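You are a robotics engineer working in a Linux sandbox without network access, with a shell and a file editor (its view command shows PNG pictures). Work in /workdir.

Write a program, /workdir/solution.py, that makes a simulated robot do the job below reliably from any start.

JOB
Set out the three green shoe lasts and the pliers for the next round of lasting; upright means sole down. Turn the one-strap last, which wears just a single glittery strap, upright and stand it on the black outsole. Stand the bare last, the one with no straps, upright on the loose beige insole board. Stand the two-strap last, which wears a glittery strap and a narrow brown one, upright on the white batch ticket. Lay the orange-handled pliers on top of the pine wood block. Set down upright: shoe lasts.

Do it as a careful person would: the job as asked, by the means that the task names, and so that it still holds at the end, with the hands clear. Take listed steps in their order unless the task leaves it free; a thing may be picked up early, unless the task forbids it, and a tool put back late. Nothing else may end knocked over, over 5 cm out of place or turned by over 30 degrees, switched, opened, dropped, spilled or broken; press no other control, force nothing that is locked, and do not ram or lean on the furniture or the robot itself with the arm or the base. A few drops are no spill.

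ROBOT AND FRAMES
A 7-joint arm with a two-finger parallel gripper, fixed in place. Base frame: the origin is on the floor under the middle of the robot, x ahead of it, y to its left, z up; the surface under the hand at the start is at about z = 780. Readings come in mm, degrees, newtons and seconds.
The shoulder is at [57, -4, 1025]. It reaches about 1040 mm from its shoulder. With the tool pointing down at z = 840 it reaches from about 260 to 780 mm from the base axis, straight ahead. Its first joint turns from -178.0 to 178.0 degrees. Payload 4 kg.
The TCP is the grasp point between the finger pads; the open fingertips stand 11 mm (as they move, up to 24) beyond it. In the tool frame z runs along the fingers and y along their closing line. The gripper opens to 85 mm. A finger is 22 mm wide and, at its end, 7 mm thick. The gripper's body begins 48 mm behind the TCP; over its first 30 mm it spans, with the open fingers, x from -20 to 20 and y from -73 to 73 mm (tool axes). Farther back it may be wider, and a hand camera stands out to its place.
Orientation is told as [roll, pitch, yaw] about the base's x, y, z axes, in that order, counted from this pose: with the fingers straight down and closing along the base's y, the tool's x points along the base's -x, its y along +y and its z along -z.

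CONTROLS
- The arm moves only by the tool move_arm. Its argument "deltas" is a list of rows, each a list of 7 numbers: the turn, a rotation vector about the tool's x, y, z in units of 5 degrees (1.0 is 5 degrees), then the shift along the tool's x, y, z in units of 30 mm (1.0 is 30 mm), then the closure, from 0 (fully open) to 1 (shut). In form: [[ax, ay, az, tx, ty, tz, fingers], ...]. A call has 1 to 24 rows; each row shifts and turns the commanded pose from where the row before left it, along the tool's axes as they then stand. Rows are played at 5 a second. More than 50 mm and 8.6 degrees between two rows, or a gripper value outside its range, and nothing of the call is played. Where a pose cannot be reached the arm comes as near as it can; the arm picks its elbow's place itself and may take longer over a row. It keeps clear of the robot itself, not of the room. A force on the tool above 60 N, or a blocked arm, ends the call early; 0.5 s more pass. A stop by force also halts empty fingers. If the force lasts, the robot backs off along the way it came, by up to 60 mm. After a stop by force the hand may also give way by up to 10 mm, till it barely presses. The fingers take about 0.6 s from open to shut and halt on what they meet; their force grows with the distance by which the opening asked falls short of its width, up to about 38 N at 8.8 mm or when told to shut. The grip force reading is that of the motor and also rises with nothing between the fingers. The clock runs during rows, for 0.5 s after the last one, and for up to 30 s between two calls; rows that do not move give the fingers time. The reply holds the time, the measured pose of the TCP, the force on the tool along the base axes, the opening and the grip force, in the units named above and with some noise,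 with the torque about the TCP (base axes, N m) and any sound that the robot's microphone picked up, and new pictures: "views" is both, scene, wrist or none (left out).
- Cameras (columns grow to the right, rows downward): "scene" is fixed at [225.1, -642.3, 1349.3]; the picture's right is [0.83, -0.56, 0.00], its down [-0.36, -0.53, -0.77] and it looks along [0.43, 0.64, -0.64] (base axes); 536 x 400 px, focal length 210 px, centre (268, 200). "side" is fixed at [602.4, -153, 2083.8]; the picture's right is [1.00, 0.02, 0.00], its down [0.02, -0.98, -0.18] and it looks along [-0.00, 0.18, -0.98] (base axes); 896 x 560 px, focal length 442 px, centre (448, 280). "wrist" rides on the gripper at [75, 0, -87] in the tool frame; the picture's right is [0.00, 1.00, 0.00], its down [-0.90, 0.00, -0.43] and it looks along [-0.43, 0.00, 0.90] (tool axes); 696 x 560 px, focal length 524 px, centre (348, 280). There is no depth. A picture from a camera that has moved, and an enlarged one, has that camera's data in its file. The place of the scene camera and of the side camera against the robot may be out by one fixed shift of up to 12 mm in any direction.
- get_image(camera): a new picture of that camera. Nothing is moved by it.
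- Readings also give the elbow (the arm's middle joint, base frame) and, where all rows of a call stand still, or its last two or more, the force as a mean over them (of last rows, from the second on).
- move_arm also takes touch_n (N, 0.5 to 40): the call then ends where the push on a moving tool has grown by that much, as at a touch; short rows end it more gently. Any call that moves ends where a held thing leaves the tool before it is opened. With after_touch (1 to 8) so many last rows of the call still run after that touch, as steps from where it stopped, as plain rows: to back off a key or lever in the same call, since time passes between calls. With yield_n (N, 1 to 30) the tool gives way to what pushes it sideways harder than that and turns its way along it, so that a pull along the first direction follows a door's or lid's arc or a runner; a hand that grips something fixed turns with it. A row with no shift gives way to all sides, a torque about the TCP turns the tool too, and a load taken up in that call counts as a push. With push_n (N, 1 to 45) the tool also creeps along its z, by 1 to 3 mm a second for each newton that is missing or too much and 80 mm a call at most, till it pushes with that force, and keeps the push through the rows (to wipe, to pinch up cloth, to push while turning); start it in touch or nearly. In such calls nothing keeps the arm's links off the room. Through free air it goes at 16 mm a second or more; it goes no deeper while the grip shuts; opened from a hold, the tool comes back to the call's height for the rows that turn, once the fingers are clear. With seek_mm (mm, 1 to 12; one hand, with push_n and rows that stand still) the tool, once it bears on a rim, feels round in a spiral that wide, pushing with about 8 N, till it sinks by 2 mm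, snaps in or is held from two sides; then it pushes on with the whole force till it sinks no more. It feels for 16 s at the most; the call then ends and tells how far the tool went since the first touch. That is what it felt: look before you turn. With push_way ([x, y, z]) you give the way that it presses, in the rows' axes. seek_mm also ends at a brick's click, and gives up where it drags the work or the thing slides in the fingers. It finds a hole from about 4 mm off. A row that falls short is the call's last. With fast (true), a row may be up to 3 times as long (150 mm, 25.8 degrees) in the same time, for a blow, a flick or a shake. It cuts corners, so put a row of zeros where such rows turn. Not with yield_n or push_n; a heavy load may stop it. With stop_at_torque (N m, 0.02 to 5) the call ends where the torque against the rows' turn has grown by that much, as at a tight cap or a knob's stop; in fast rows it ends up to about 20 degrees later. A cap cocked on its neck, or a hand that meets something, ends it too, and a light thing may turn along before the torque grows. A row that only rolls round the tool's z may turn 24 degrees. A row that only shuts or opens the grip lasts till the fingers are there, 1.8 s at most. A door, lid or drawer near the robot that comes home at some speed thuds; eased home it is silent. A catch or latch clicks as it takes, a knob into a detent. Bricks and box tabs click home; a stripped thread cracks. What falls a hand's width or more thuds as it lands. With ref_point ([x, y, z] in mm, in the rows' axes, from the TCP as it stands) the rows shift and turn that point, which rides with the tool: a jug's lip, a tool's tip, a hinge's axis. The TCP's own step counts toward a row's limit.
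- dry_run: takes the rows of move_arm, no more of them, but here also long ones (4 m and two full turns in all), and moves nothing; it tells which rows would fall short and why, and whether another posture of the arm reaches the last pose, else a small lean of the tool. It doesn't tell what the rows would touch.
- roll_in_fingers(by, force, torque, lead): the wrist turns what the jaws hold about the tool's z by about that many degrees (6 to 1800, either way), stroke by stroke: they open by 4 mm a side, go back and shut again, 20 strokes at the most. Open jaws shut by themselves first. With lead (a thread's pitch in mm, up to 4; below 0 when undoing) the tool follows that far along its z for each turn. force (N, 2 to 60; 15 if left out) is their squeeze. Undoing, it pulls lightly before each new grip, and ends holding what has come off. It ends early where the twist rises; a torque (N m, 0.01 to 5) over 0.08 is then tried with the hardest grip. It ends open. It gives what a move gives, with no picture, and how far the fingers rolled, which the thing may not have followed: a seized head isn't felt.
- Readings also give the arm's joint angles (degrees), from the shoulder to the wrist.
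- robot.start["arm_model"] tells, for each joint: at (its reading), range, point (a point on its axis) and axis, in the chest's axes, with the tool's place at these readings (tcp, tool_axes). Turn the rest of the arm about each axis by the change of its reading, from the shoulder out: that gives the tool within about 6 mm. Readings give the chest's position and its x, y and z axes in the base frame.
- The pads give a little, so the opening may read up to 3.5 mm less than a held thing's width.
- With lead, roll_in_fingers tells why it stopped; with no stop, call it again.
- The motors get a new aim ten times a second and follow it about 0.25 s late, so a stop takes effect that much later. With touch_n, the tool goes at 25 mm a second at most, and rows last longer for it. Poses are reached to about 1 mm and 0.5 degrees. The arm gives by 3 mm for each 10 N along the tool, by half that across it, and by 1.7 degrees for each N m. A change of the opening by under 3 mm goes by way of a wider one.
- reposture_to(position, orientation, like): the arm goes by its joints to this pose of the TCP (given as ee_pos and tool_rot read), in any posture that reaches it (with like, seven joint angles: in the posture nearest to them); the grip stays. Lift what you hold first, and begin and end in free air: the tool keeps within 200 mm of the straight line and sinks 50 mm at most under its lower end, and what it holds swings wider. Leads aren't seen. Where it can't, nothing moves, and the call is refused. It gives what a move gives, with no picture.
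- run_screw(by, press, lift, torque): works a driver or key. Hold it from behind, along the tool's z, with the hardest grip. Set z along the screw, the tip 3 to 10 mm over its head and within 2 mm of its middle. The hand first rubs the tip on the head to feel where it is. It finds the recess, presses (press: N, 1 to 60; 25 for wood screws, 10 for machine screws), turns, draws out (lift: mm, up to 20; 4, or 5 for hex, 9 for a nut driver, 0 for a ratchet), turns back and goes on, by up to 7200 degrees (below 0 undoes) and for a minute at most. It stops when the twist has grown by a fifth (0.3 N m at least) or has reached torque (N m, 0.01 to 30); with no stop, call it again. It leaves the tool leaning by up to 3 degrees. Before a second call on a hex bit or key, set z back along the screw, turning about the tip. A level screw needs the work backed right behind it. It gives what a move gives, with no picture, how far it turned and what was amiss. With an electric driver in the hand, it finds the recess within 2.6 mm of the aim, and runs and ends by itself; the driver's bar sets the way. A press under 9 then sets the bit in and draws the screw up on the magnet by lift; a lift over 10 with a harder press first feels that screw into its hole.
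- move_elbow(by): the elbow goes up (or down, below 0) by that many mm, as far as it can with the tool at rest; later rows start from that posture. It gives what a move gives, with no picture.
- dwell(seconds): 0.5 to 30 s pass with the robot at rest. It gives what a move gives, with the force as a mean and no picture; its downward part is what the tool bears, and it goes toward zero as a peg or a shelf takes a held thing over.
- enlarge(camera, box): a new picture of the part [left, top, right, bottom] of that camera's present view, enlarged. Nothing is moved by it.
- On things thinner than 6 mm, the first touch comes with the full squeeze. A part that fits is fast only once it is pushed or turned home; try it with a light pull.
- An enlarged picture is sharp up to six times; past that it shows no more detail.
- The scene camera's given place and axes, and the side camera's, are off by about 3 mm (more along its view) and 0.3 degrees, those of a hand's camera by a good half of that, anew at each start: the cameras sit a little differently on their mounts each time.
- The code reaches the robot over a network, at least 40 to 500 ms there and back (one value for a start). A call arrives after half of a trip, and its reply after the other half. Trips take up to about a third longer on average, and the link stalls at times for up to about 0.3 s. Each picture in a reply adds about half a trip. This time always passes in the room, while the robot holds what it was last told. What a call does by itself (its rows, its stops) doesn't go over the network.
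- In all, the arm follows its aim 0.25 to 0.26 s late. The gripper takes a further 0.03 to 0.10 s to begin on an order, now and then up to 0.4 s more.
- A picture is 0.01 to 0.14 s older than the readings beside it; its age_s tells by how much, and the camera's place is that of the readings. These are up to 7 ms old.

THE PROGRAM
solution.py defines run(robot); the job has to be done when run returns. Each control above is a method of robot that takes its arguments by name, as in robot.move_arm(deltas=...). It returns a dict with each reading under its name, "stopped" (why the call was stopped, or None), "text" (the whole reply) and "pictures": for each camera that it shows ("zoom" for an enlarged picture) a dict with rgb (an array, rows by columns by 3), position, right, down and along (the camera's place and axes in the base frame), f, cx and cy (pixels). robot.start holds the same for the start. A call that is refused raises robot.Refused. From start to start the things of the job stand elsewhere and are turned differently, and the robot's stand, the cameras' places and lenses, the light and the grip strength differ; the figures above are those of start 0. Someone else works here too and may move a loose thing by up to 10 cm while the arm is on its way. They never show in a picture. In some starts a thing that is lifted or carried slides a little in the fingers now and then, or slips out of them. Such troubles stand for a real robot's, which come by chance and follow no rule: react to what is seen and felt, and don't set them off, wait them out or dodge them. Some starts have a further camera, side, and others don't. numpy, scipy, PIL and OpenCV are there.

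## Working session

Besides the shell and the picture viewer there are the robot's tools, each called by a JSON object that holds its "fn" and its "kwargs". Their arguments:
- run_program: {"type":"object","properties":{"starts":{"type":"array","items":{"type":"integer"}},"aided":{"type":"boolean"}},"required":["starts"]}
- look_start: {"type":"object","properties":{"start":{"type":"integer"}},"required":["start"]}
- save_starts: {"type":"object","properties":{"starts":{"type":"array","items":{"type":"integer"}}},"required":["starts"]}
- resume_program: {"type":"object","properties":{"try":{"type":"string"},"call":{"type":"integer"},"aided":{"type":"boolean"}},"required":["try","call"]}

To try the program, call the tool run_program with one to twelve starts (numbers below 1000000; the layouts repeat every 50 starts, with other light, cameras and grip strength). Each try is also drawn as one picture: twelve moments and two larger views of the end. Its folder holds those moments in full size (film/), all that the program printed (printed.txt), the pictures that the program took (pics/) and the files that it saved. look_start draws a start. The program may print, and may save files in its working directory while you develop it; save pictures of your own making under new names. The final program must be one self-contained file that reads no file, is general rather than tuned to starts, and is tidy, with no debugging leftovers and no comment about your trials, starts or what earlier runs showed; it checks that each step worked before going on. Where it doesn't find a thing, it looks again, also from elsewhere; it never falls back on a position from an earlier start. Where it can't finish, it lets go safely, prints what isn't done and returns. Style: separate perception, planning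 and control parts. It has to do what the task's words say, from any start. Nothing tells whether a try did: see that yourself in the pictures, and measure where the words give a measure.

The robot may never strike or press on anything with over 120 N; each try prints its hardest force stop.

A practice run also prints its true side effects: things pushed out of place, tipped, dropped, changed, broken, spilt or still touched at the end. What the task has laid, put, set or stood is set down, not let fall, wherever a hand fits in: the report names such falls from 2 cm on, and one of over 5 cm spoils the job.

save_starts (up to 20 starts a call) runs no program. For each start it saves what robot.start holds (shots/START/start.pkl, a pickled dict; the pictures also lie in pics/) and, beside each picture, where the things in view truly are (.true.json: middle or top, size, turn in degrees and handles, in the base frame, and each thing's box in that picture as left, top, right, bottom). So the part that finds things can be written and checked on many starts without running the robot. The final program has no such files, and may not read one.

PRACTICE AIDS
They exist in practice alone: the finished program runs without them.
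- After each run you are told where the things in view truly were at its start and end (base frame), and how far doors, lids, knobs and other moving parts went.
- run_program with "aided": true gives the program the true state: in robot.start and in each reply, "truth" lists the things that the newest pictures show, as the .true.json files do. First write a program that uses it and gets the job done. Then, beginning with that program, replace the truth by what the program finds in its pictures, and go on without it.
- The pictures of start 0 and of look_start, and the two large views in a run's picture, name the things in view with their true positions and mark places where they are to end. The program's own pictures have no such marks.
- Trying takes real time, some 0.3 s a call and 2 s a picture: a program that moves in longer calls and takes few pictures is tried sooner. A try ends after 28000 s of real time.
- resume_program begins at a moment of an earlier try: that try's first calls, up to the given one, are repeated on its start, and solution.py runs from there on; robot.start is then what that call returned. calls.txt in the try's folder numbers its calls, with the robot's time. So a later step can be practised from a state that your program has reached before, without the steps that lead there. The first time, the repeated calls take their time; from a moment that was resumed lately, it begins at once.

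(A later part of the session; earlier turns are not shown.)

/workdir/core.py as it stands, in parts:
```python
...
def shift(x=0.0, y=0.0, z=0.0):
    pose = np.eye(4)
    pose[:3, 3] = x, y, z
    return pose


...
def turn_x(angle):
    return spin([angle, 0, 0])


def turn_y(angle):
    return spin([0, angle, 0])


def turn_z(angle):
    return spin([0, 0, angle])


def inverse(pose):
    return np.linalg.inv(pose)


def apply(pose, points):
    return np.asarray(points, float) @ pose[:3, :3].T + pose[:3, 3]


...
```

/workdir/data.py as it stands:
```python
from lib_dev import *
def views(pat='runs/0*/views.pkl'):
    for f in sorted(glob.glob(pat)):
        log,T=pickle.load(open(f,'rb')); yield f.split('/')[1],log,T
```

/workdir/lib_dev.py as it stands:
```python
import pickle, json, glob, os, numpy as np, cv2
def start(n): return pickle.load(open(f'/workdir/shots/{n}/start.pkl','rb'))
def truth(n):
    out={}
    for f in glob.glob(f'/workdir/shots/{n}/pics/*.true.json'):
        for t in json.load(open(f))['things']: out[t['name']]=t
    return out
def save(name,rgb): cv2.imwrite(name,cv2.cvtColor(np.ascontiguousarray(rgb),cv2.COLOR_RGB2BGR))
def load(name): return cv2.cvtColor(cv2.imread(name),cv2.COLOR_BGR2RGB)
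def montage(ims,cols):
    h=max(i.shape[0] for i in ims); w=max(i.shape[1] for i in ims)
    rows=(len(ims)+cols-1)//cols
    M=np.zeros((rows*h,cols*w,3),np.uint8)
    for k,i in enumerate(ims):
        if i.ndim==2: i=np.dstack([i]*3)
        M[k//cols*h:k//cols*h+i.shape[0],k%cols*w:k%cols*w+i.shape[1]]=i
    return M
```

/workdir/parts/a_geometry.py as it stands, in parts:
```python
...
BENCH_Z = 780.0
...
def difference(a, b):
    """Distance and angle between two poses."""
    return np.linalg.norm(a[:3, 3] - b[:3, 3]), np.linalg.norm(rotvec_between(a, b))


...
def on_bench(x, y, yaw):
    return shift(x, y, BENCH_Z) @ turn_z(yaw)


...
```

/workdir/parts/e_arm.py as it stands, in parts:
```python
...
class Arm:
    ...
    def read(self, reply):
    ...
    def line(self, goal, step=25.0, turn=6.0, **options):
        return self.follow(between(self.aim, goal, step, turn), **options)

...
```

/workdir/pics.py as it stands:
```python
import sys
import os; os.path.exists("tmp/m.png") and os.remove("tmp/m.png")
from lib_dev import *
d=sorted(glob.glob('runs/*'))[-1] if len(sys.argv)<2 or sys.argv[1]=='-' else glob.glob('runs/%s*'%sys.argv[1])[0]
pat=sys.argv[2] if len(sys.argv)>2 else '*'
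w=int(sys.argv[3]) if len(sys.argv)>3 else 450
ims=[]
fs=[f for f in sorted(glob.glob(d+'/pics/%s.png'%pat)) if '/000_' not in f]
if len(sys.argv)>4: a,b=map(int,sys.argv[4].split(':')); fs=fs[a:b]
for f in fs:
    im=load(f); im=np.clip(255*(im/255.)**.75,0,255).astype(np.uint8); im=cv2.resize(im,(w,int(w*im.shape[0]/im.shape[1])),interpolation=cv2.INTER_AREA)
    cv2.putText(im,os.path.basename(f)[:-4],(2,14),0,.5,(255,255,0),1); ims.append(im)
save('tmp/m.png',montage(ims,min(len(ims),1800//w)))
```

View /workdir/tmp/m.png

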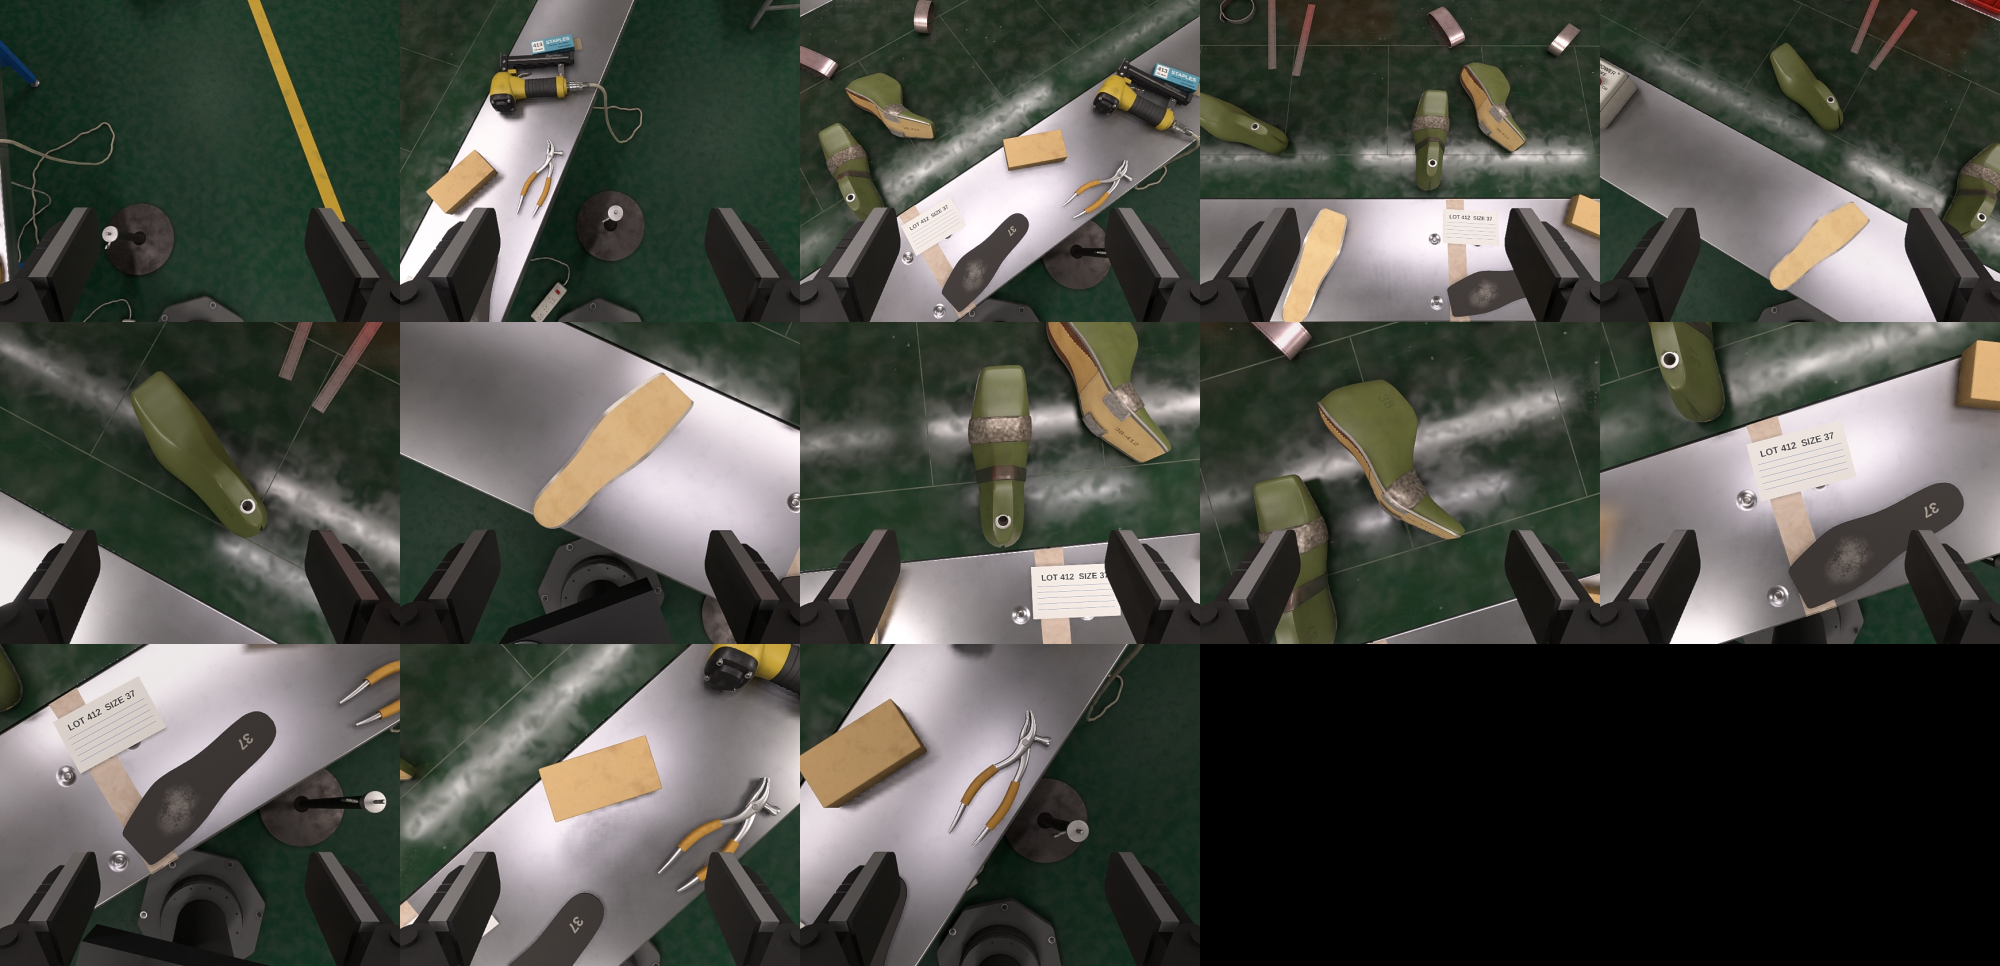

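```bash
cd /workdir && python -c "
from lib_dev import *
A=pickle.load(open('tmp/avg.pkl','rb'))
print({k:np.shape(v) for k,v in A.items()})
for n,t in truth(3).items(): print(n,{k:v for k,v in t.items() if k not in('name','box')})
"
```

```text
{'batch ticket': (330, 840, 3), 'right outsole': (330, 840, 3), 'lasting pliers': (330, 840, 3), 'left insole board': (330, 840, 3), 'pine test block': (330, 840, 3), 'two-strap shoe last': (330, 840, 3)}
one-strap shoe last {'centre': [731.0, 389.0, 812.0], 'size': [243.0, 88.0, 103.0], 'yaw': -116.0, 'tilt': 103, 'foot_top_z': [744.0, 879.0]}
right outsole {'centre': [420.0, 101.0, 782.0], 'size': [243.0, 82.0, 4.0], 'yaw': 146.0, 'tilt': 0, 'foot_top_z': [780.0, 784.0]}
left-foot bare last {'centre': [245.0, 791.0, 830.0], 'size': [249.0, 90.0, 100.0], 'yaw': 113.0, 'tilt': 0, 'foot_top_z': [780.0, 880.0]}
left insole board {'centre': [159.0, 423.0, 804.0], 'size': [245.0, 82.0, 49.0], 'yaw': 25.0, 'tilt': 0, 'foot_top_z': [779.0, 829.0]}
two-strap shoe last {'centre': [542.0, 438.0, 832.0], 'size': [236.0, 87.0, 103.0], 'yaw': 42.0, 'tilt': 0, 'foot_top_z': [780.0, 883.0]}
batch ticket {'centre': [465.0, 235.0, 781.0], 'size': [127.0, 76.0, 2.0], 'yaw': -48.0, 'tilt': 0, 'foot_top_z': [780.0, 782.0]}
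lasting pliers {'centre': [615.0, -128.0, 787.0], 'size': [192.0, 57.0, 14.0], 'yaw': 135.0, 'tilt': 0, 'foot_top_z': [780.0, 794.0]}
pine test block {'centre': [678.0, 36.0, 797.0], 'size': [140.0, 70.0, 35.0], 'yaw': -69.0, 'tilt': 0, 'foot_top_z': [780.0, 815.0]}
pliers handle {'centre': [607.0, -140.0, 786.0], 'handles': [[578.0, -126.0, 787.0]], 'moves': 'turns', 'axis': [0.0, 0.0, 1.0], 'pivot': [654.0, -169.0, 787.0], 'now': 1.5, 'shut_open': [0.0, 32.0]}
```

```bash
cd /workdir && cat > tmp/v.py <<'E'
import sys; sys.path.insert(0,'/workdir')
from data import *
A=pickle.load(open('tmp/avg.pkl','rb'))
ims=[]
for k in ['lasting pliers','left insole board','two-strap shoe last','batch ticket']:
    im=np.clip(A[k],0,255).astype(np.uint8).copy()
    for x in range(-140,141,20):
        cv2.line(im,(420+3*x,0),(420+3*x,330),(0,255,255) if x==0 else (90,90,255),1); cv2.putText(im,str(x),(422+3*x,12),0,.4,(255,0,0),1)
    for y in range(-40,41,20):
        cv2.line(im,(0,165-3*y),(840,165-3*y),(0,255,255) if y==0 else (90,90,255),1); cv2.putText(im,str(y),(2,163-3*y),0,.4,(255,0,0),1)
    ims.append(im)
save('tmp/m.png',montage(ims,2))
E
python tmp/v.py
```

```text
(no output)
```

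View /workdir/tmp/m.png

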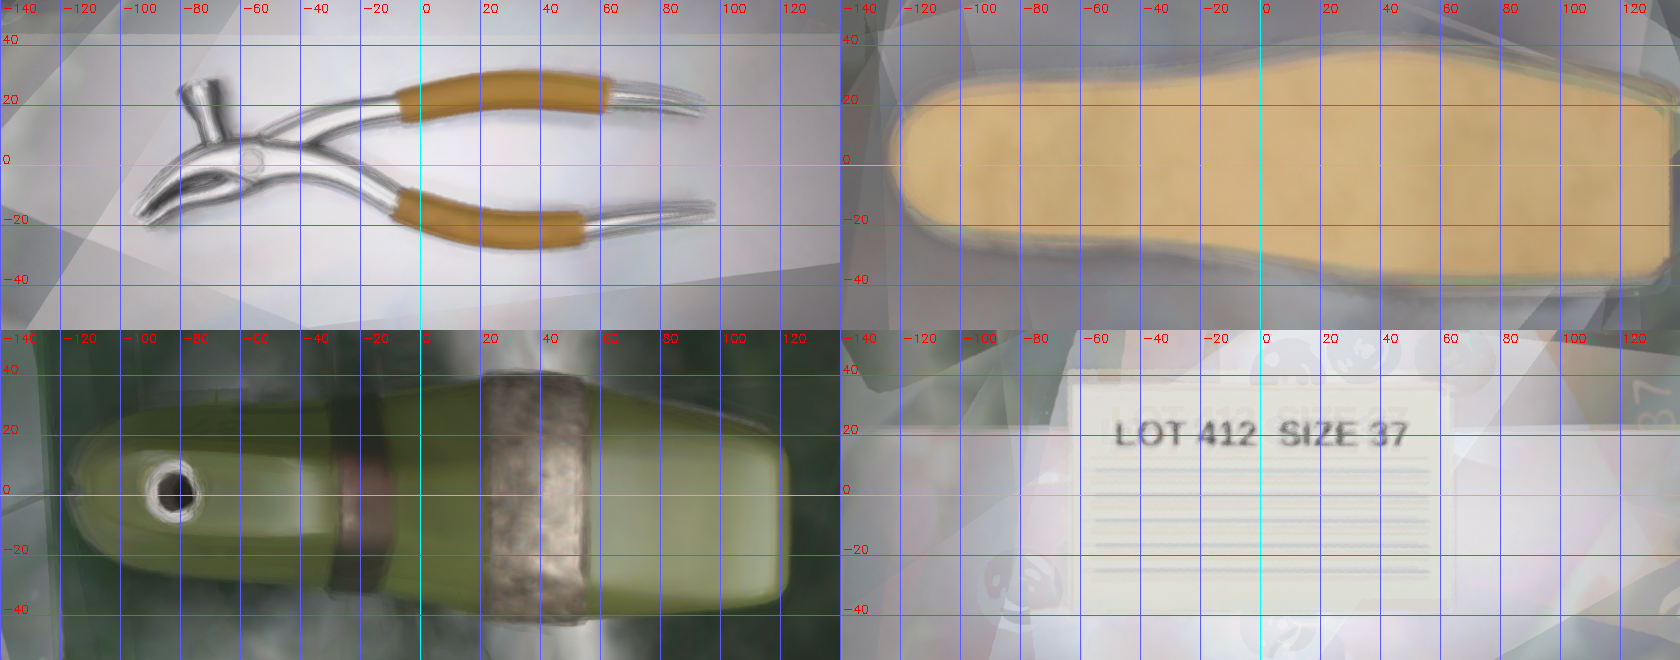

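```bash
cd /workdir && cat > parts/b_shapes.py <<'E'

# ----------------------------------------------------------------------------
# Shapes: x runs toward the toe, z up from the face that the thing rests on
# ----------------------------------------------------------------------------

# Cross-sections of the bare (left-foot) last from heel to toe: x at sole and top,
# z at sole and top, middle y at sole and top, four half-widths from sole to top.
LAST_SECTIONS = np.array([
    [-122, -110, 6, 86, 3, 3, 5, 16, 12, 3],
    [-114, -105, 2, 91, 2, 4, 20, 24, 16, 7],
    [-101, -93, 0, 94, 2, 3, 27, 29, 22, 14],
    [-79, -75, 2, 98, 2, 3, 30, 31, 23, 15],
    [-54, -53, 4, 100, 1, 3, 28, 32, 24, 15],
    [-30, -31, 4, 97, 1, 2, 27, 33, 24, 13],
    [-9, -11, 3, 82, 1, -1, 33, 36, 26, 13],
    [23, 19, 0, 52, 1, -3, 41, 43, 34, 18],
    [46, 39, 2, 42, 1, -4, 43, 45, 42, 28],
    [60, 56, 8, 43, -1, -5, 41, 43, 40, 31],
    [95, 90, 28, 50, -4, -7, 35, 35, 34, 29],
    [121, 116, 42, 56, -7, -8, 29, 29, 29, 27],
    [125, 124, 46, 57, -7, -8, 26, 26, 25, 23]], float)
# Points up one flank of a section: share of the height, which half-width, share of that.
LAST_FLANK = [(0, 0, .9), (.06, 0, 1), (.25, 1, 1), (.58, 2, 1), (.93, 3, 1), (1, 3, .6)]
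BROWN_STRAP, GLITTER_STRAP = [5], [7, 8]
LYING_TILT = 103.0

# Slabs from end to end: x, right and left edge, z of the upper face.
OUTSOLE_SECTIONS = [(-121, -4, 4, 4), (-115, -15, 16, 4), (-100, -26, 25, 4), (-60, -29, 28, 4), (-20, -30, 29, 4),
                    (20, -38, 38, 4), (45, -41, 41, 4), (80, -33, 39, 4), (110, -24, 37, 4), (121, -19, 33, 4)]
INSOLE_SECTIONS = [(-121, -4, 6, 8), (-114, -15, 17, 5), (-100, -22, 25, 3), (-60, -25, 27, 6), (-20, -27, 29, 7),
                   (20, -35, 36, 3), (45, -38, 38, 5), (70, -36, 33, 17), (95, -34, 27, 32), (122, -30, 21, 48)]
PLIERS_HANDLES = [[(-7, 14, 24, 12), (15, 18, 30, 12), (35, 19, 31, 12), (63, 17, 29, 12)],
                  [(-8, -18, -8, 12), (12, -25, -13, 12), (32, -28, -16, 12), (54, -27, -15, 12)]]
PLIERS_STEEL = [[(-95, -20, -15, 12), (-78, -11, 28, 12), (-67, -9, 27, 12), (-55, -4, 10, 14), (-45, -3, 13, 14),
                 (-20, -11, 22, 11), (-8, -18, 24, 11)],
                [(63, 19, 27, 10), (95, 16, 22, 9)], [(54, -25, -17, 10), (98, -18, -12, 9)]]


def loft(rings):
    """The closed surface through rings of points, as quads that face outward, and each quad's band and column."""
    count, size = rings.shape[:2]
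    cells = [(band, column) for band in range(count - 1) for column in range(size)]
    quads = [[rings[b, c], rings[b, (c + 1) % size], rings[b + 1, (c + 1) % size], rings[b + 1, c]] for b, c in cells]
    for c in range(size // 2 - 1):
        corners = [c, c + 1, size - 2 - c, size - 1 - c]
        quads += [rings[0, corners[::-1]], rings[-1, corners]]
        cells += [(0, c), (count - 2, c)]
    quads = np.array(quads, float)
    volume = np.sum(quads.mean(1) * normals(quads))
    return quads if volume > 0 else quads[:, ::-1], *np.array(cells).T


def normals(quads):
    return np.cross(quads[:, 2] - quads[:, 0], quads[:, 3] - quads[:, 1])


def slab(sections, thickness):
    rings = [[(x, left, z - thickness), (x, left, z), (x, right, z), (x, right, z - thickness)]
             for x, right, left, z in sections]
    return loft(np.array(rings, float))[0]


def box(x0, x1, y0, y1, top, thickness=None):
    return slab([(x0, y0, y1, top), (x1, y0, y1, top)], thickness or top)


def surface_points(quads, spacing=9.0):
    points = []
    for a, b, c, d in quads:
        u, v = (np.linspace(0, 1, 2 + int(np.linalg.norm(side) / spacing))[:, None] for side in (b - a, d - a))
        points.append(((a + u * (b - a)) * (1 - v[:, None]) + (d + u * (c - d)) * v[:, None]).reshape(-1, 3))
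    points = np.vstack(points)
    return points[np.unique(np.round(points / 4), axis=0, return_index=True)[1]]


def resting(points, roll, lift=0.0):
    """How a last rests on the bench when rolled about its length, with its forepart lifted by so much."""
    rolled, fore = apply(turn_x(roll), points), points[:, 0] > 10
    pitches = np.radians(np.arange(-25, 25, 0.1))[:, None]
    heights = np.cos(pitches) * rolled[:, 2] - np.sin(pitches) * rolled[:, 0]
    best = np.argmin(np.abs(heights[:, fore].min(1) - lift - heights[:, ~fore].min(1)))
    return shift(z=-heights[best].min()) @ turn_y(np.degrees(pitches[best, 0])) @ turn_x(roll)


class Shape:
    """A thing's surface, which parts of it show its telltale colour, and the ways in which it can rest."""

    def __init__(self, name, colour, painted, plain=(), stances=(np.eye(4),)):
        self.name, self.colour, self.stances = name, colour, list(stances)
        self.quads = np.concatenate([*painted, *plain])
        self.painted = np.arange(len(self.quads)) < sum(map(len, painted))
        self.normals = normals(self.quads)
        self.points = surface_points(self.quads)


def last_shape(name, scale, straps):
    s = LAST_SECTIONS
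    flank = [(1, *f) for f in LAST_FLANK] + [(-1, *f) for f in LAST_FLANK[::-1]]
    rings = np.stack([np.stack([s[:, 0] + h * (s[:, 1] - s[:, 0]),
                                s[:, 4] + h * (s[:, 5] - s[:, 4]) + side * part * s[:, 6 + column],
                                s[:, 2] + h * (s[:, 3] - s[:, 2])], -1)
                      for side, h, column, part in flank], 1) * scale
    covered_columns = []
    if straps:
        rings[:, 1:-1, 2] += 3
        covered_columns = [0, 10, 11]
    quads, band, column = loft(rings)
    covered = np.isin(band, straps) | np.isin(column, covered_columns)
    lying = [resting(rings.reshape(-1, 3), roll) for roll in (-LYING_TILT, LYING_TILT)]
    return Shape(name, "olive", [quads[~covered]], [quads[covered]], [np.eye(4), *lying])


ONE_STRAP = last_shape("one-strap last", [.976, -.978, .995], GLITTER_STRAP)
BARE = last_shape("bare last", [1, 1, 1], [])
TWO_STRAP = last_shape("two-strap last", [.948, -.967, .995], GLITTER_STRAP + BROWN_STRAP)
OUTSOLE = Shape("outsole", "black", [slab(OUTSOLE_SECTIONS, 4)])
INSOLE = Shape("insole board", "tan", [slab(INSOLE_SECTIONS, 3)])
TICKET = Shape("batch ticket", "ink",
               [box(-48, -2, 16, 25, 2.1, .1), box(6, 49, 16, 25, 2.1, .1)]
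               + [box(-55, 56, y - .2, y + .2, 2.1, .1) for y in (8.3, 0, -8.3, -16.7, -25)],
               [box(-63.5, 63.5, -38, 38, 2)])
BLOCK = Shape("pine block", "tan", [box(-70, 70, -35, 35, 35)])
PLIERS = Shape("pliers", "orange", [slab(part, 11) for part in PLIERS_HANDLES],
               [slab(part, 8) for part in PLIERS_STEEL], [np.eye(4), shift(z=14) @ turn_x(180)])
LASTS = [ONE_STRAP, BARE, TWO_STRAP]
E
cat > dev.py <<'E'
import sys; sys.path.insert(0,'/workdir')
from core import *
from lib_dev import start,truth,save,load,montage,pickle,glob,json,os
np.set_printoptions(precision=1,suppress=True,linewidth=170)
NAMES={'one-strap shoe last':ONE_STRAP,'left-foot bare last':BARE,'two-strap shoe last':TWO_STRAP,'right outsole':OUTSOLE,'left insole board':INSOLE,'batch ticket':TICKET,'lasting pliers':PLIERS,'pine test block':BLOCK}
def tpose(t):
    sh=NAMES[t['name']]; c=np.array(t['centre'],float)
    st=sh.stances[1] if t['tilt']>60 and sh in LASTS else np.eye(4)
    R=turn_z(t['yaw'])@st; mid=apply(R,[0,0,t['size'][2]/2])
    P=shift(*(c-mid))@R
    if t['tilt']>60 or abs(P[2,3]-780)<1.6: P[2,3]=780+st[2,3]
    return P
def tposes(T):
    if isinstance(T,list): T={t['name']:t for t in T}
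    return {NAMES[n]:tpose(t) for n,t in T.items() if n in NAMES}
def views(pat='runs/0*/views.pkl'):
    for f in sorted(glob.glob('/workdir/'+pat)):
        log,T=pickle.load(open(f,'rb')); yield f.split('/')[-2],log,T
def proj(pic,P):
    d=np.asarray(P,float)-pic['position']; z=d@pic['along']
    return np.stack([pic['cx']+pic['f']*(d@pic['right'])/z,pic['cy']+pic['f']*(d@pic['down'])/z],-1)-.5
E
cat > mk.sh <<'E'
cat /workdir/parts/*.py > /workdir/core.py
E
sh mk.sh; cat > tmp/c.py <<'E'
from dev import *
def mask(sh,P,pic,sel):
    m=np.zeros(pic['rgb'].shape[:2],np.uint8); Q=apply(P,sh.quads); N=sh.normals@P[:3,:3].T
    d=Q.mean(1)-pic['position']
    for i in np.argsort(-np.linalg.norm(d,axis=1)):
        if N[i]@d[i]<0: cv2.fillConvexPoly(m,np.round(proj(pic,Q[i])*16).astype(np.int32),int(sel[i]),shift=4)
    return cv2.erode(m,np.ones((5,5)))>0
for name,log,T in views():
    P=tposes(T); s=name[4:].ljust(8)
    for n,pic in log:
        if n in('left-foot bare last','right outsole','left insole board','lasting pliers','pine test block'):
            sh=NAMES[n]; m=mask(sh,P[sh],pic,sh.painted); m[370:]=0
            h=cv2.cvtColor(cv2.GaussianBlur(pic['rgb'].astype(np.float32),(0,0),1),cv2.COLOR_RGB2HSV)[m]*[1,100,1]
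            q=np.percentile(h,[8,92],axis=0).round().astype(int)
            T[n]['s']=' |%s h%d-%d s%d-%d v%d-%d'%(sh.name[:3],*q.T.ravel())
    f=np.median(np.concatenate([p['rgb'][480:,600:].reshape(-1,3) for n,p in log]),0)
    print(s+''.join(t.get('s','') for n,t in sorted(T.items())),f)
E
PYTHONPATH=. python tmp/c.py
```

```text
Traceback (most recent call last):
  File "/workdir/tmp/c.py", line 1, in <module>
    from dev import *
  File "/workdir/dev.py", line 2, in <module>
    from core import *
  File "/workdir/core.py", line 1, in <module>
    import cv2
ModuleNotFoundError: No module named 'cv2'
```

```bash
cd /workdir && echo $PYTHONPATH; cat > py <<'E'
#!/bin/sh
sh /workdir/mk.sh; cd /workdir; PYTHONPATH=/workdir:$PYTHONPATH exec python "$@"
E
chmod +x py; ./py tmp/c.py
```

```text
start0   |pli h34-36 s54-61 v144-170 |ins h35-37 s33-36 v194-212 |bar h69-78 s16-44 v69-145 |pin h36-39 s34-36 v243-255 |out h267-320 s2-5 v54-83 [35. 35. 36.]
start1   |pli h33-36 s53-65 v131-173 |ins h35-37 s36-40 v176-205 |bar h63-72 s19-46 v81-186 |pin h35-36 s40-43 v211-242 |out h4-347 s5-7 v57-91 [33.  32.5 32. ]
start13  |pli h36-38 s36-64 v134-158 |ins h39-40 s33-37 v189-214 |bar h72-82 s19-47 v56-119 |pin h38-40 s36-38 v184-197 |out h21-209 s1-4 v44-71 [27. 28. 28.]
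start18  |pli h32-35 s54-68 v136-160 |ins h33-35 s42-45 v187-202 |bar h59-66 s27-52 v53-100 |pin h34-35 s45-47 v195-217 |out h20-28 s13-16 v59-97 [37. 34. 32.]
start2   |pli h34-38 s28-65 v155-187 |ins h38-39 s35-39 v183-192 |bar h70-78 s21-47 v64-125 |pin h37-39 s39-41 v204-220 |out h17-50 s3-6 v59-95 [33. 34. 33.]
start3   |pli h33-34 s62-71 v131-154 |ins h33-34 s39-42 v207-217 |bar h57-66 s28-50 v66-104 |pin h32-34 s43-45 v211-226 |out h11-22 s12-14 v56-84 [32. 29. 28.]
start4   |pli h33-35 s59-68 v174-201 |ins h32-34 s40-44 v217-226 |bar h58-63 s23-47 v89-155 |pin h38-45 s33-37 v253-255 |out h14-23 s13-15 v54-83 [42. 40. 38.]
start5   |pli h34-36 s58-68 v145-199 |ins h35-36 s41-45 v225-247 |bar h61-67 s25-49 v72-152 |pin h39-47 s35-42 v254-255 |out h26-33 s14-16 v65-99 [35. 33. 30.]
start6   |pli h39-41 s17-65 v123-155 |ins h41-44 s33-37 v208-217 |bar h74-86 s23-49 v53-107 |pin h42-44 s37-39 v191-210 |out h59-92 s4-6 v48-74 [32. 35. 33.]
start7   |pli h32-35 s45-62 v130-153 |ins h35-36 s33-39 v165-188 |bar h62-73 s19-46 v59-134 |pin h35-39 s35-39 v199-222 |out h264-343 s2-6 v48-74 [23. 23. 24.]
start8   |pli h35-37 s58-68 v151-177 |ins h36-37 s40-44 v155-181 |bar h64-69 s24-49 v64-131 |pin h36-38 s41-44 v217-231 |out h20-34 s10-13 v55-86 [27. 26. 25.]
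start9   |pli h35-37 s49-64 v160-191 |ins h35-37 s37-41 v193-212 |bar h65-69 s23-46 v83-147 |pin h46-60 s15-28 v254-255 |out h13-29 s7-9 v67-102 [34. 33. 32.]
```

```bash
cd /workdir && cat >> parts/b_shapes.py <<'E'


def hand_boxes(gap):
    """The hand as boxes in the tool frame (x0, x1, y0, y1, z0, z1): pads, knuckles, palm, wrist and camera."""
    half, tip = gap / 2, 24 - 13 * (gap / 85) ** 2
    finger = [(-11, 11, half, half + 8, tip - 40, tip), (-12, 12, half + 4, half + 14, tip - 45, tip - 14),
              (-16, 16, half + 3, half + 24, tip - 70, tip - 36)]
    mirrored = [(x0, x1, -y1, -y0, z0, z1) for x0, x1, y0, y1, z0, z1 in finger]
    return np.array([finger[0], mirrored[0], *finger[1:], *mirrored[1:],
                     (-20, 20, -half - 31, half + 31, -85, -48), (-38, 38, -45, 45, -142, -78),
                     (-47, 47, -47, 47, -330, -142), (40, 95, -45, 45, -150, -72)], float)
E
cat > tmp/c.py <<'E'
from dev import *
import itertools
ims=[]
pics=[log[3][1] for n,log,T in views()]
pics=[pics[0],pics[4]]
for pic in pics:
    im=np.clip(255*(pic['rgb']/255.)**.5,0,255).astype(np.uint8)
    C=np.eye(4); C[:3]=np.c_[pic['right'],pic['down'],pic['along'],pic['position']]
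    Tl=C@inverse(shift(75,0,-87)@turn_y(-25.66)@turn_z(90))
    for b in hand_boxes(85)[:7]:
        uv=proj(pic,apply(Tl,list(itertools.product(b[:2],b[2:4],b[4:]))))
        cv2.polylines(im,[cv2.convexHull(uv.astype(np.int32))],True,(255,0,0),1)
    ims.append(im[280:])
save('tmp/m.png',montage(ims,2)); print([round(log[0][1]['f']) for n,log,T in views()])
E
./py tmp/c.py; ls runs/006_start2/pics runs/007_start2/pics | head -70
```

```text
[524, 524, 524, 524, 524, 524, 524, 524, 524, 524, 524, 524]
runs/006_start2/pics:
000_scene.json
000_scene.png
000_side.json
000_side.png
000_wrist.json
000_wrist.png
003_wrist.json
003_wrist.png
004_zoom.json
004_zoom.png
005_wrist.json
005_wrist.png
007_wrist.json
007_wrist.png
008_zoom.json
008_zoom.png
009_zoom.json
009_zoom.png
012_wrist.json
012_wrist.png
019_wrist.json
019_wrist.png
020_zoom.json
020_zoom.png

runs/007_start2/pics:
000_scene.json
000_scene.png
000_side.json
000_side.png
000_wrist.json
000_wrist.png
```

View /workdir/tmp/m.png

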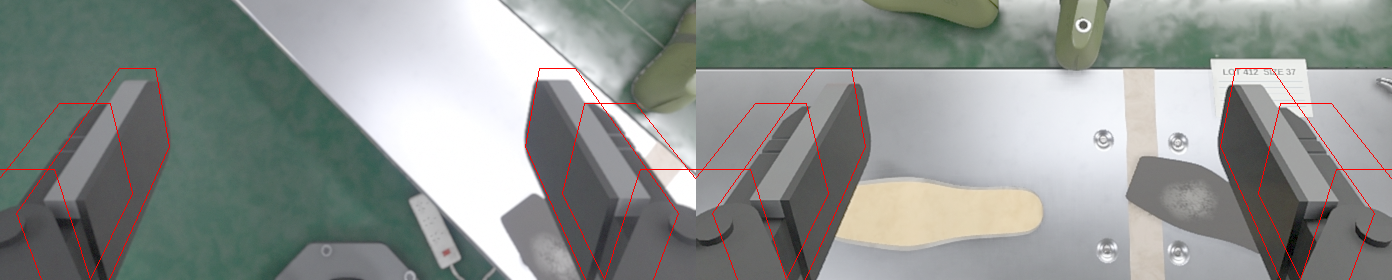

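```bash
cd /workdir && ls runs/007_start2/pics runs/008_start24/pics runs/010_start24/pics | grep png | tr '\n' ' '; ./py pics.py 006 '*' 360
```

```text
000_scene.png 000_side.png 000_wrist.png 000_scene.png 000_side.png 000_wrist.png 000_scene.png 000_side.png 000_wrist.png 006_wrist.png 016_wrist.png 017_zoom.png 027_wrist.png 028_zoom.png 
```

View /workdir/tmp/m.png

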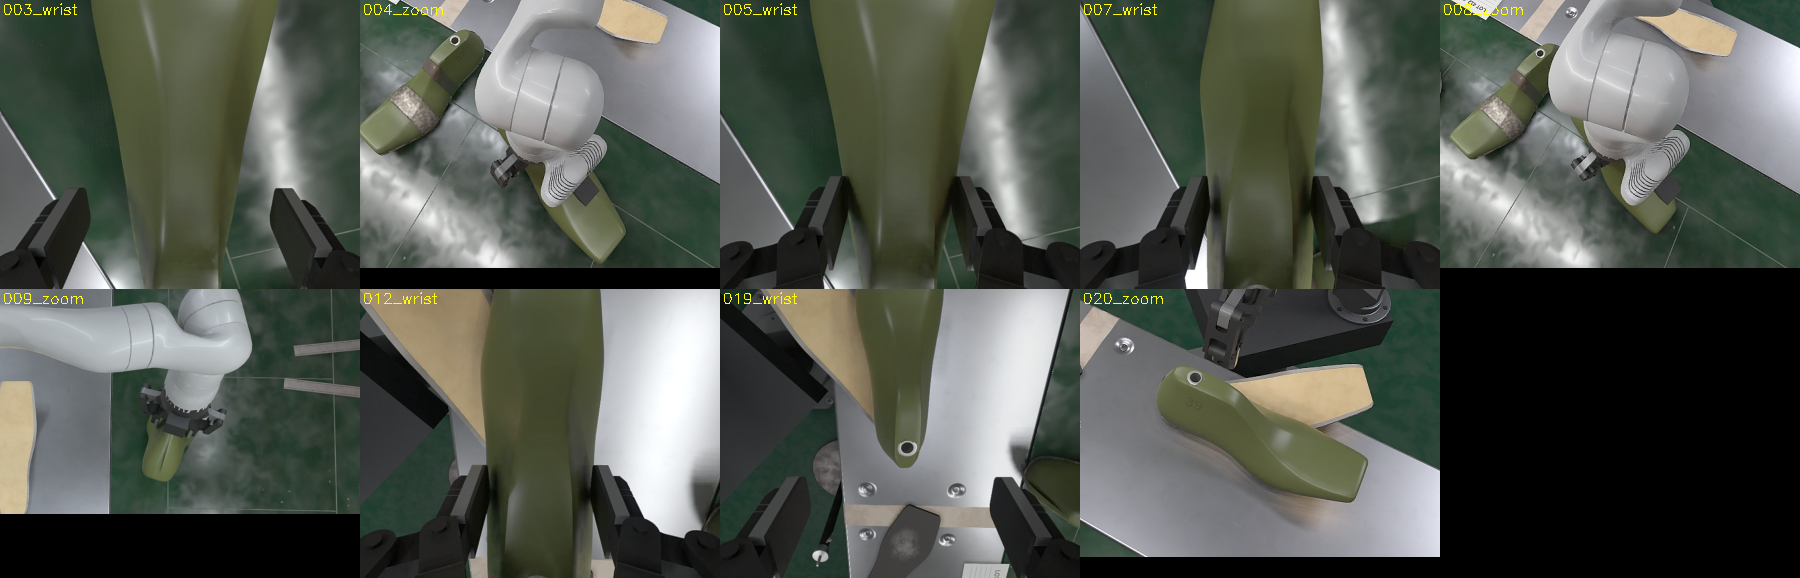

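```bash
cd /workdir && cat > parts/c_perception.py <<'E'


# ----------------------------------------------------------------------------
# Perception: the shapes are drawn into the wrist pictures and moved till they fit
# ----------------------------------------------------------------------------

CAMERA_IN_TOOL = shift(75, 0, -87) @ turn_y(-25.66) @ turn_z(90)

Fit = namedtuple("Fit", "shape pose agreement seen")


def ramp(value, zero, one):
    return np.clip((value - zero) / (one - zero), 0, 1)


def disc(radius):
    return cv2.getStructuringElement(cv2.MORPH_ELLIPSE, (2 * max(1, round(radius)) + 1,) * 2)


class Camera:
    """A pinhole camera, and the drawing of shapes as it sees them."""

    def __init__(self, pose, focal, centre, size):
        self.pose, self.focal, self.centre, self.size = pose, focal, np.asarray(centre, float), size
        self.place, self.from_base = pose[:3, 3], inverse(pose)

    def project(self, points):
        local = apply(self.from_base, points)
        return self.centre - 0.5 + self.focal * local[..., :2] / np.maximum(local[..., 2:], 10)

    def point_at(self, pixel, z):
        ray = self.pose[:3, :3] @ [*((np.asarray(pixel) + 0.5 - self.centre) / self.focal), 1]
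        return self.place + ray * (z - self.place[2]) / min(ray[2], -0.05)

    def pixel_size(self, point):
        return max(apply(self.from_base, point)[2], 100) / self.focal

    def draw(self, shape, pose):
        """A picture with 2 where the shape shows its colour and 1 on the rest of it."""
        quads = apply(pose, shape.quads)
        rays = quads.mean(1) - self.place
        facing = np.flatnonzero(np.einsum("ij,ij->i", shape.normals @ pose[:3, :3].T, rays) < 0)
        if shape in LASTS:
            facing = facing[np.argsort(-np.linalg.norm(rays[facing], axis=1))]
        else:
            facing = facing[::-1]
        picture = np.zeros(self.size[::-1], np.uint8)
        for corners, painted in zip(np.round(16 * self.project(quads[facing])).astype(np.int32), shape.painted[facing]):
            cv2.fillConvexPoly(picture, corners, 2 if painted else 1, shift=4)
        return picture

    def window(self, middle, reach, scale):
        """The camera of a reduced square cut-out, so many pixels to each side of the middle."""
        half = int(np.ceil(reach * scale))
        return Camera(self.pose, self.focal * scale, (self.centre - 0.5 - middle) * scale + half, (2 * half, 2 * half))


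class View:
    """A wrist picture, sorted into the colours of the things."""

    def __init__(self, picture, gap, gains=None):
        pose = np.eye(4)
        pose[:3] = np.transpose([picture[key] for key in ("right", "down", "along", "position")])
        rgb = np.asarray(picture["rgb"], np.float32)
        self.camera = Camera(pose, picture["f"], (picture["cx"], picture["cy"]), rgb.shape[1::-1])
        self.clear = ~self.finger_mask(gap)
        if gains is None:
            finger = np.median(rgb[cv2.erode(np.uint8(~self.clear), disc(25)) > 0], axis=0)
            sample = rgb[~self.clear & (np.abs(rgb - finger).max(2) < 10)].mean(0)
            gains = sample.mean() / sample
        self.gains = gains
        self.rgb = rgb * np.float32(gains)
        self.maps = {}

    def finger_mask(self, gap):
        mask = np.zeros(self.camera.size[::-1], np.uint8)
        tool = self.camera.pose @ inverse(CAMERA_IN_TOOL)
        for part in hand_boxes(gap)[:6]:
            corners = self.camera.project(apply(tool, box_corners(part)))
            cv2.fillConvexPoly(mask, cv2.convexHull(corners.astype(np.int32)), 1)
        return cv2.dilate(mask, disc(5)) > 0

    def colour(self, name):
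        """How surely each pixel shows this colour, from 0 to 1."""
        if name not in self.maps:
            self.maps[name] = self.sort(name).astype(np.float32)
        return self.maps[name]

    def sort(self, name):
        hue, saturation, value = cv2.split(cv2.cvtColor(cv2.GaussianBlur(self.rgb, (0, 0), 1), cv2.COLOR_RGB2HSV))
        chroma = saturation * value
        pixel = self.camera.pixel_size(self.camera.point_at(self.camera.centre, BENCH_Z))
        if name == "olive":
            return ramp(hue, 50, 58) * ramp(hue, 100, 88) * ramp(chroma, 8, 15) * ramp(saturation, .06, .12)
        if name == "tan":
            glare = ramp(value, 225, 245)
            return (ramp(hue, 22, 28) * ramp(hue - 22 * glare, 54, 48) * ramp(saturation + .13 * glare, .2, .27)
                    * ramp(value, 50, 70))
        if name == "orange":
            return ramp(hue, 22, 28) * ramp(hue, 47, 42) * ramp(saturation, .36, .48) * ramp(value, 55, 75)
        if name == "yellow":
            return ramp(hue, 39, 43) * ramp(hue, 60, 54) * ramp(saturation, .5, .6) * ramp(value, 55, 75)
        if name == "black":
            small = cv2.resize(np.where(self.clear, value, 255), None, fx=.25, fy=.25, interpolation=cv2.INTER_AREA)
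            ground = cv2.resize(cv2.morphologyEx(small, cv2.MORPH_CLOSE, disc(14 / pixel)), self.camera.size)
            return ramp(value / (ground + 1), .8, .68) * ramp(saturation, .24, .16) * ramp(value, 150, 125)
        grey = cv2.GaussianBlur(self.rgb[..., :2].mean(2), (0, 0), .6)
        paper = cv2.morphologyEx(grey, cv2.MORPH_CLOSE, disc(max(2, 2.5 / pixel)))
        plain = cv2.erode(ramp(saturation, .22, .16) * ramp(paper, 90, 120), disc(3 / pixel))
        return ramp(1 - grey / (paper + 1), .025, .11) * plain

    def cut(self, colour, point, reach, pixel, hidden):
        """A cut-out round a point, with pixels of about this size: its camera, the colour and what is in sight."""
        size = self.camera.pixel_size(point)
        scale = min(1.0, size / pixel)
        camera = self.camera.window(self.camera.project(point), reach / size, scale)
        warp = np.c_[scale * np.eye(2), camera.centre - 0.5 - scale * (self.camera.centre - 0.5)]
        shown = cv2.warpAffine(cv2.GaussianBlur(self.colour(colour), (0, 0), 0.7 / scale), warp, camera.size)
        known = cv2.warpAffine(np.uint8(self.clear), warp, camera.size, flags=cv2.INTER_NEAREST)
        for shape, pose in hidden.items():
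            known[cv2.dilate(camera.draw(shape, pose), disc(3 / pixel)) > 0] = 0
        return camera, shown, known.astype(np.float32)

    def refine(self, shape, pose, hidden, moved=None, steps=(5, 5, 3), pixel=None):
        """The best fit near a pose; `moved` maps the free numbers to a pose and slides it over the bench by default."""
        pixel = pixel or (0.9 if shape is TICKET else 1.6)
        camera, shown, known = self.cut(shape.colour, apply(pose, shape.middle), shape.radius + 50, pixel, hidden)
        evidence = (2 * shown - 1) * known
        moved = moved or (lambda x, y, yaw: shift(*(pose[:3, 3] + [x, y, 0])) @ turn_z(yaw) @ shift(*-pose[:3, 3]) @ pose)
        simplex = np.vstack([np.zeros(len(steps)), np.diag(steps)])
        best = minimize(lambda numbers: -evidence[camera.draw(shape, moved(*numbers)) == 2].sum(), simplex[0],
                        method="Nelder-Mead", options=dict(initial_simplex=simplex, xatol=.3, fatol=1e9, maxfev=150))
        pose = moved(*best.x)
        drawn = camera.draw(shape, pose)
        expected = cv2.GaussianBlur(np.float32(drawn == 2), (0, 0), 0.7)
        margin = -2 if shape is TICKET else 10
        zone = known * ((cv2.dilate if margin > 0 else cv2.erode)(drawn, disc(abs(margin) / pixel)) > 0)
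        agreement = (np.minimum(expected, shown) * zone).sum() / ((np.maximum(expected, shown) * zone).sum() + 1)
        return Fit(shape, pose, agreement, (expected * known).sum() / (expected.sum() + 1))

    def guesses(self, shape, point, hidden, reach=110):
        """Rough poses of a shape round a point, the likeliest first."""
        pixel = 2.0 if shape is TICKET else 2.5 if shape is PLIERS else 4.5
        camera, shown, known = self.cut(shape.colour, point, shape.radius + reach + 25, pixel, hidden)
        shown = cv2.GaussianBlur(shown, (0, 0), 1.0)
        evidence, middle = (shown - 0.4) * known, camera.project(point)
        stamp = camera.window(middle, (shape.radius + 25) / camera.pixel_size(point), 1.0)
        found = []
        for stance, yaw in product(shape.stances, range(0, 360, 6 if shape in (TICKET, PLIERS) else 12)):
            pose = on_bench(0, 0, yaw) @ stance
            centre = apply(pose, shape.middle)
            pose = shift(*(point - centre)[:2]) @ pose
            drawn = stamp.draw(shape, pose)
            inside = np.float32(drawn == 2)
            around = np.float32(cv2.dilate(drawn, disc(10 / pixel)) == 1 if shape is TICKET
                                else cv2.dilate(drawn, disc(10 / pixel)) > 0) * (1 - inside)
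            scores = cv2.matchTemplate(evidence, inside / (inside.sum() + 1) - around / (around.sum() + 1), cv2.TM_CCORR)
            _, score, _, corner = cv2.minMaxLoc(scores)
            offset = np.array(corner) - (np.array(scores.shape[::-1]) - 1) / 2
            start = apply(pose, shape.middle)
            found.append((score, shift(*(camera.point_at(camera.project(start) + offset, start[2]) - start)) @ pose))
        picked = []
        for score, pose in sorted(found, key=lambda entry: -entry[0]):
            if score > 0.2 and len(picked) < 3 and all(difference(pose, other)[1] > 40 for other in picked):
                picked.append(pose)
        return picked

    def spots(self, shape, hidden):
        """The places on the bench's level that show most of a shape's colour."""
        point = self.camera.point_at(self.camera.centre, BENCH_Z)
        size = self.camera.pixel_size(point)
        camera, shown, known = self.cut(shape.colour, point, size * max(self.camera.size) / 2, 5.0, hidden)
        amount = cv2.GaussianBlur(shown * known, (0, 0), 6)
        spots = []
        while len(spots) < 5 and amount.max() > (0.06 if shape in (TICKET, PLIERS) else 0.25):
            peak = cv2.minMaxLoc(amount)[3]
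            cv2.circle(amount, peak, 22, 0, -1)
            spots.append(camera.point_at(peak, BENCH_Z + shape.middle[2]))
        return [spot for spot in spots if 250 < np.hypot(*spot[:2]) < 1250]

    def search(self, shapes, hidden, spots=None):
        """Fits of like shapes anywhere in the picture, or round the given spots."""
        model = shapes[0]
        return [self.refine(shape, shift(z=BENCH_Z - apply(pose, shape.points)[:, 2].min()) @ pose, hidden)
                for spot in (self.spots(model, hidden) if spots is None else spots)
                for pose in self.guesses(model, spot, hidden) for shape in shapes]
E
python - <<'E'
import re
p='/workdir/parts/a_geometry.py'; s=open(p).read()
s=s.replace("import cv2\nimport numpy as np\nfrom scipy import ndimage\n","from collections import namedtuple\nfrom itertools import product\n\nimport cv2\nimport numpy as np\nfrom scipy.optimize import minimize\n")
open(p,'w').write(s)
p='/workdir/parts/b_shapes.py'; s=open(p).read()
s=s.replace("        self.points = surface_points(self.quads)\n","        self.points = surface_points(self.quads)\n        self.middle = np.array([0, 0, self.points[:, 2].max() / 2])\n        self.radius = np.linalg.norm(self.points - self.middle, axis=1).max()\n")
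s+='''

def box_corners(limits):
    return np.array(list(product(limits[:2], limits[2:4], limits[4:])))
'''
open(p,'w').write(s)
E
cat > tmp/c.py <<'E'
from dev import *
D={n[9:]:(log,T) for n,log,T in views()}
ims=[]
for s,k in eval(sys.argv[1]):
    v=View(D[str(s)][0][k][1],85)
    a=np.clip(v.rgb,0,255).astype(np.uint8)
    b=np.dstack([v.colour('tan'),v.colour('olive'),v.colour('black')])*v.clear[...,None]
    c=np.dstack([v.colour('orange'),np.maximum(v.colour('ink'),v.colour('yellow')),v.colour('ink')])*v.clear[...,None]
    ims+=[cv2.resize(x,(330,266),interpolation=cv2.INTER_AREA) for x in (a,np.uint8(b*255),np.uint8(c*255))]
save('tmp/m.png',montage(ims,6))
E
./py tmp/c.py "[(3,2),(3,3),(9,1),(9,2),(6,2),(6,3),(7,1),(7,2)]"
```

```text
(no output)
```

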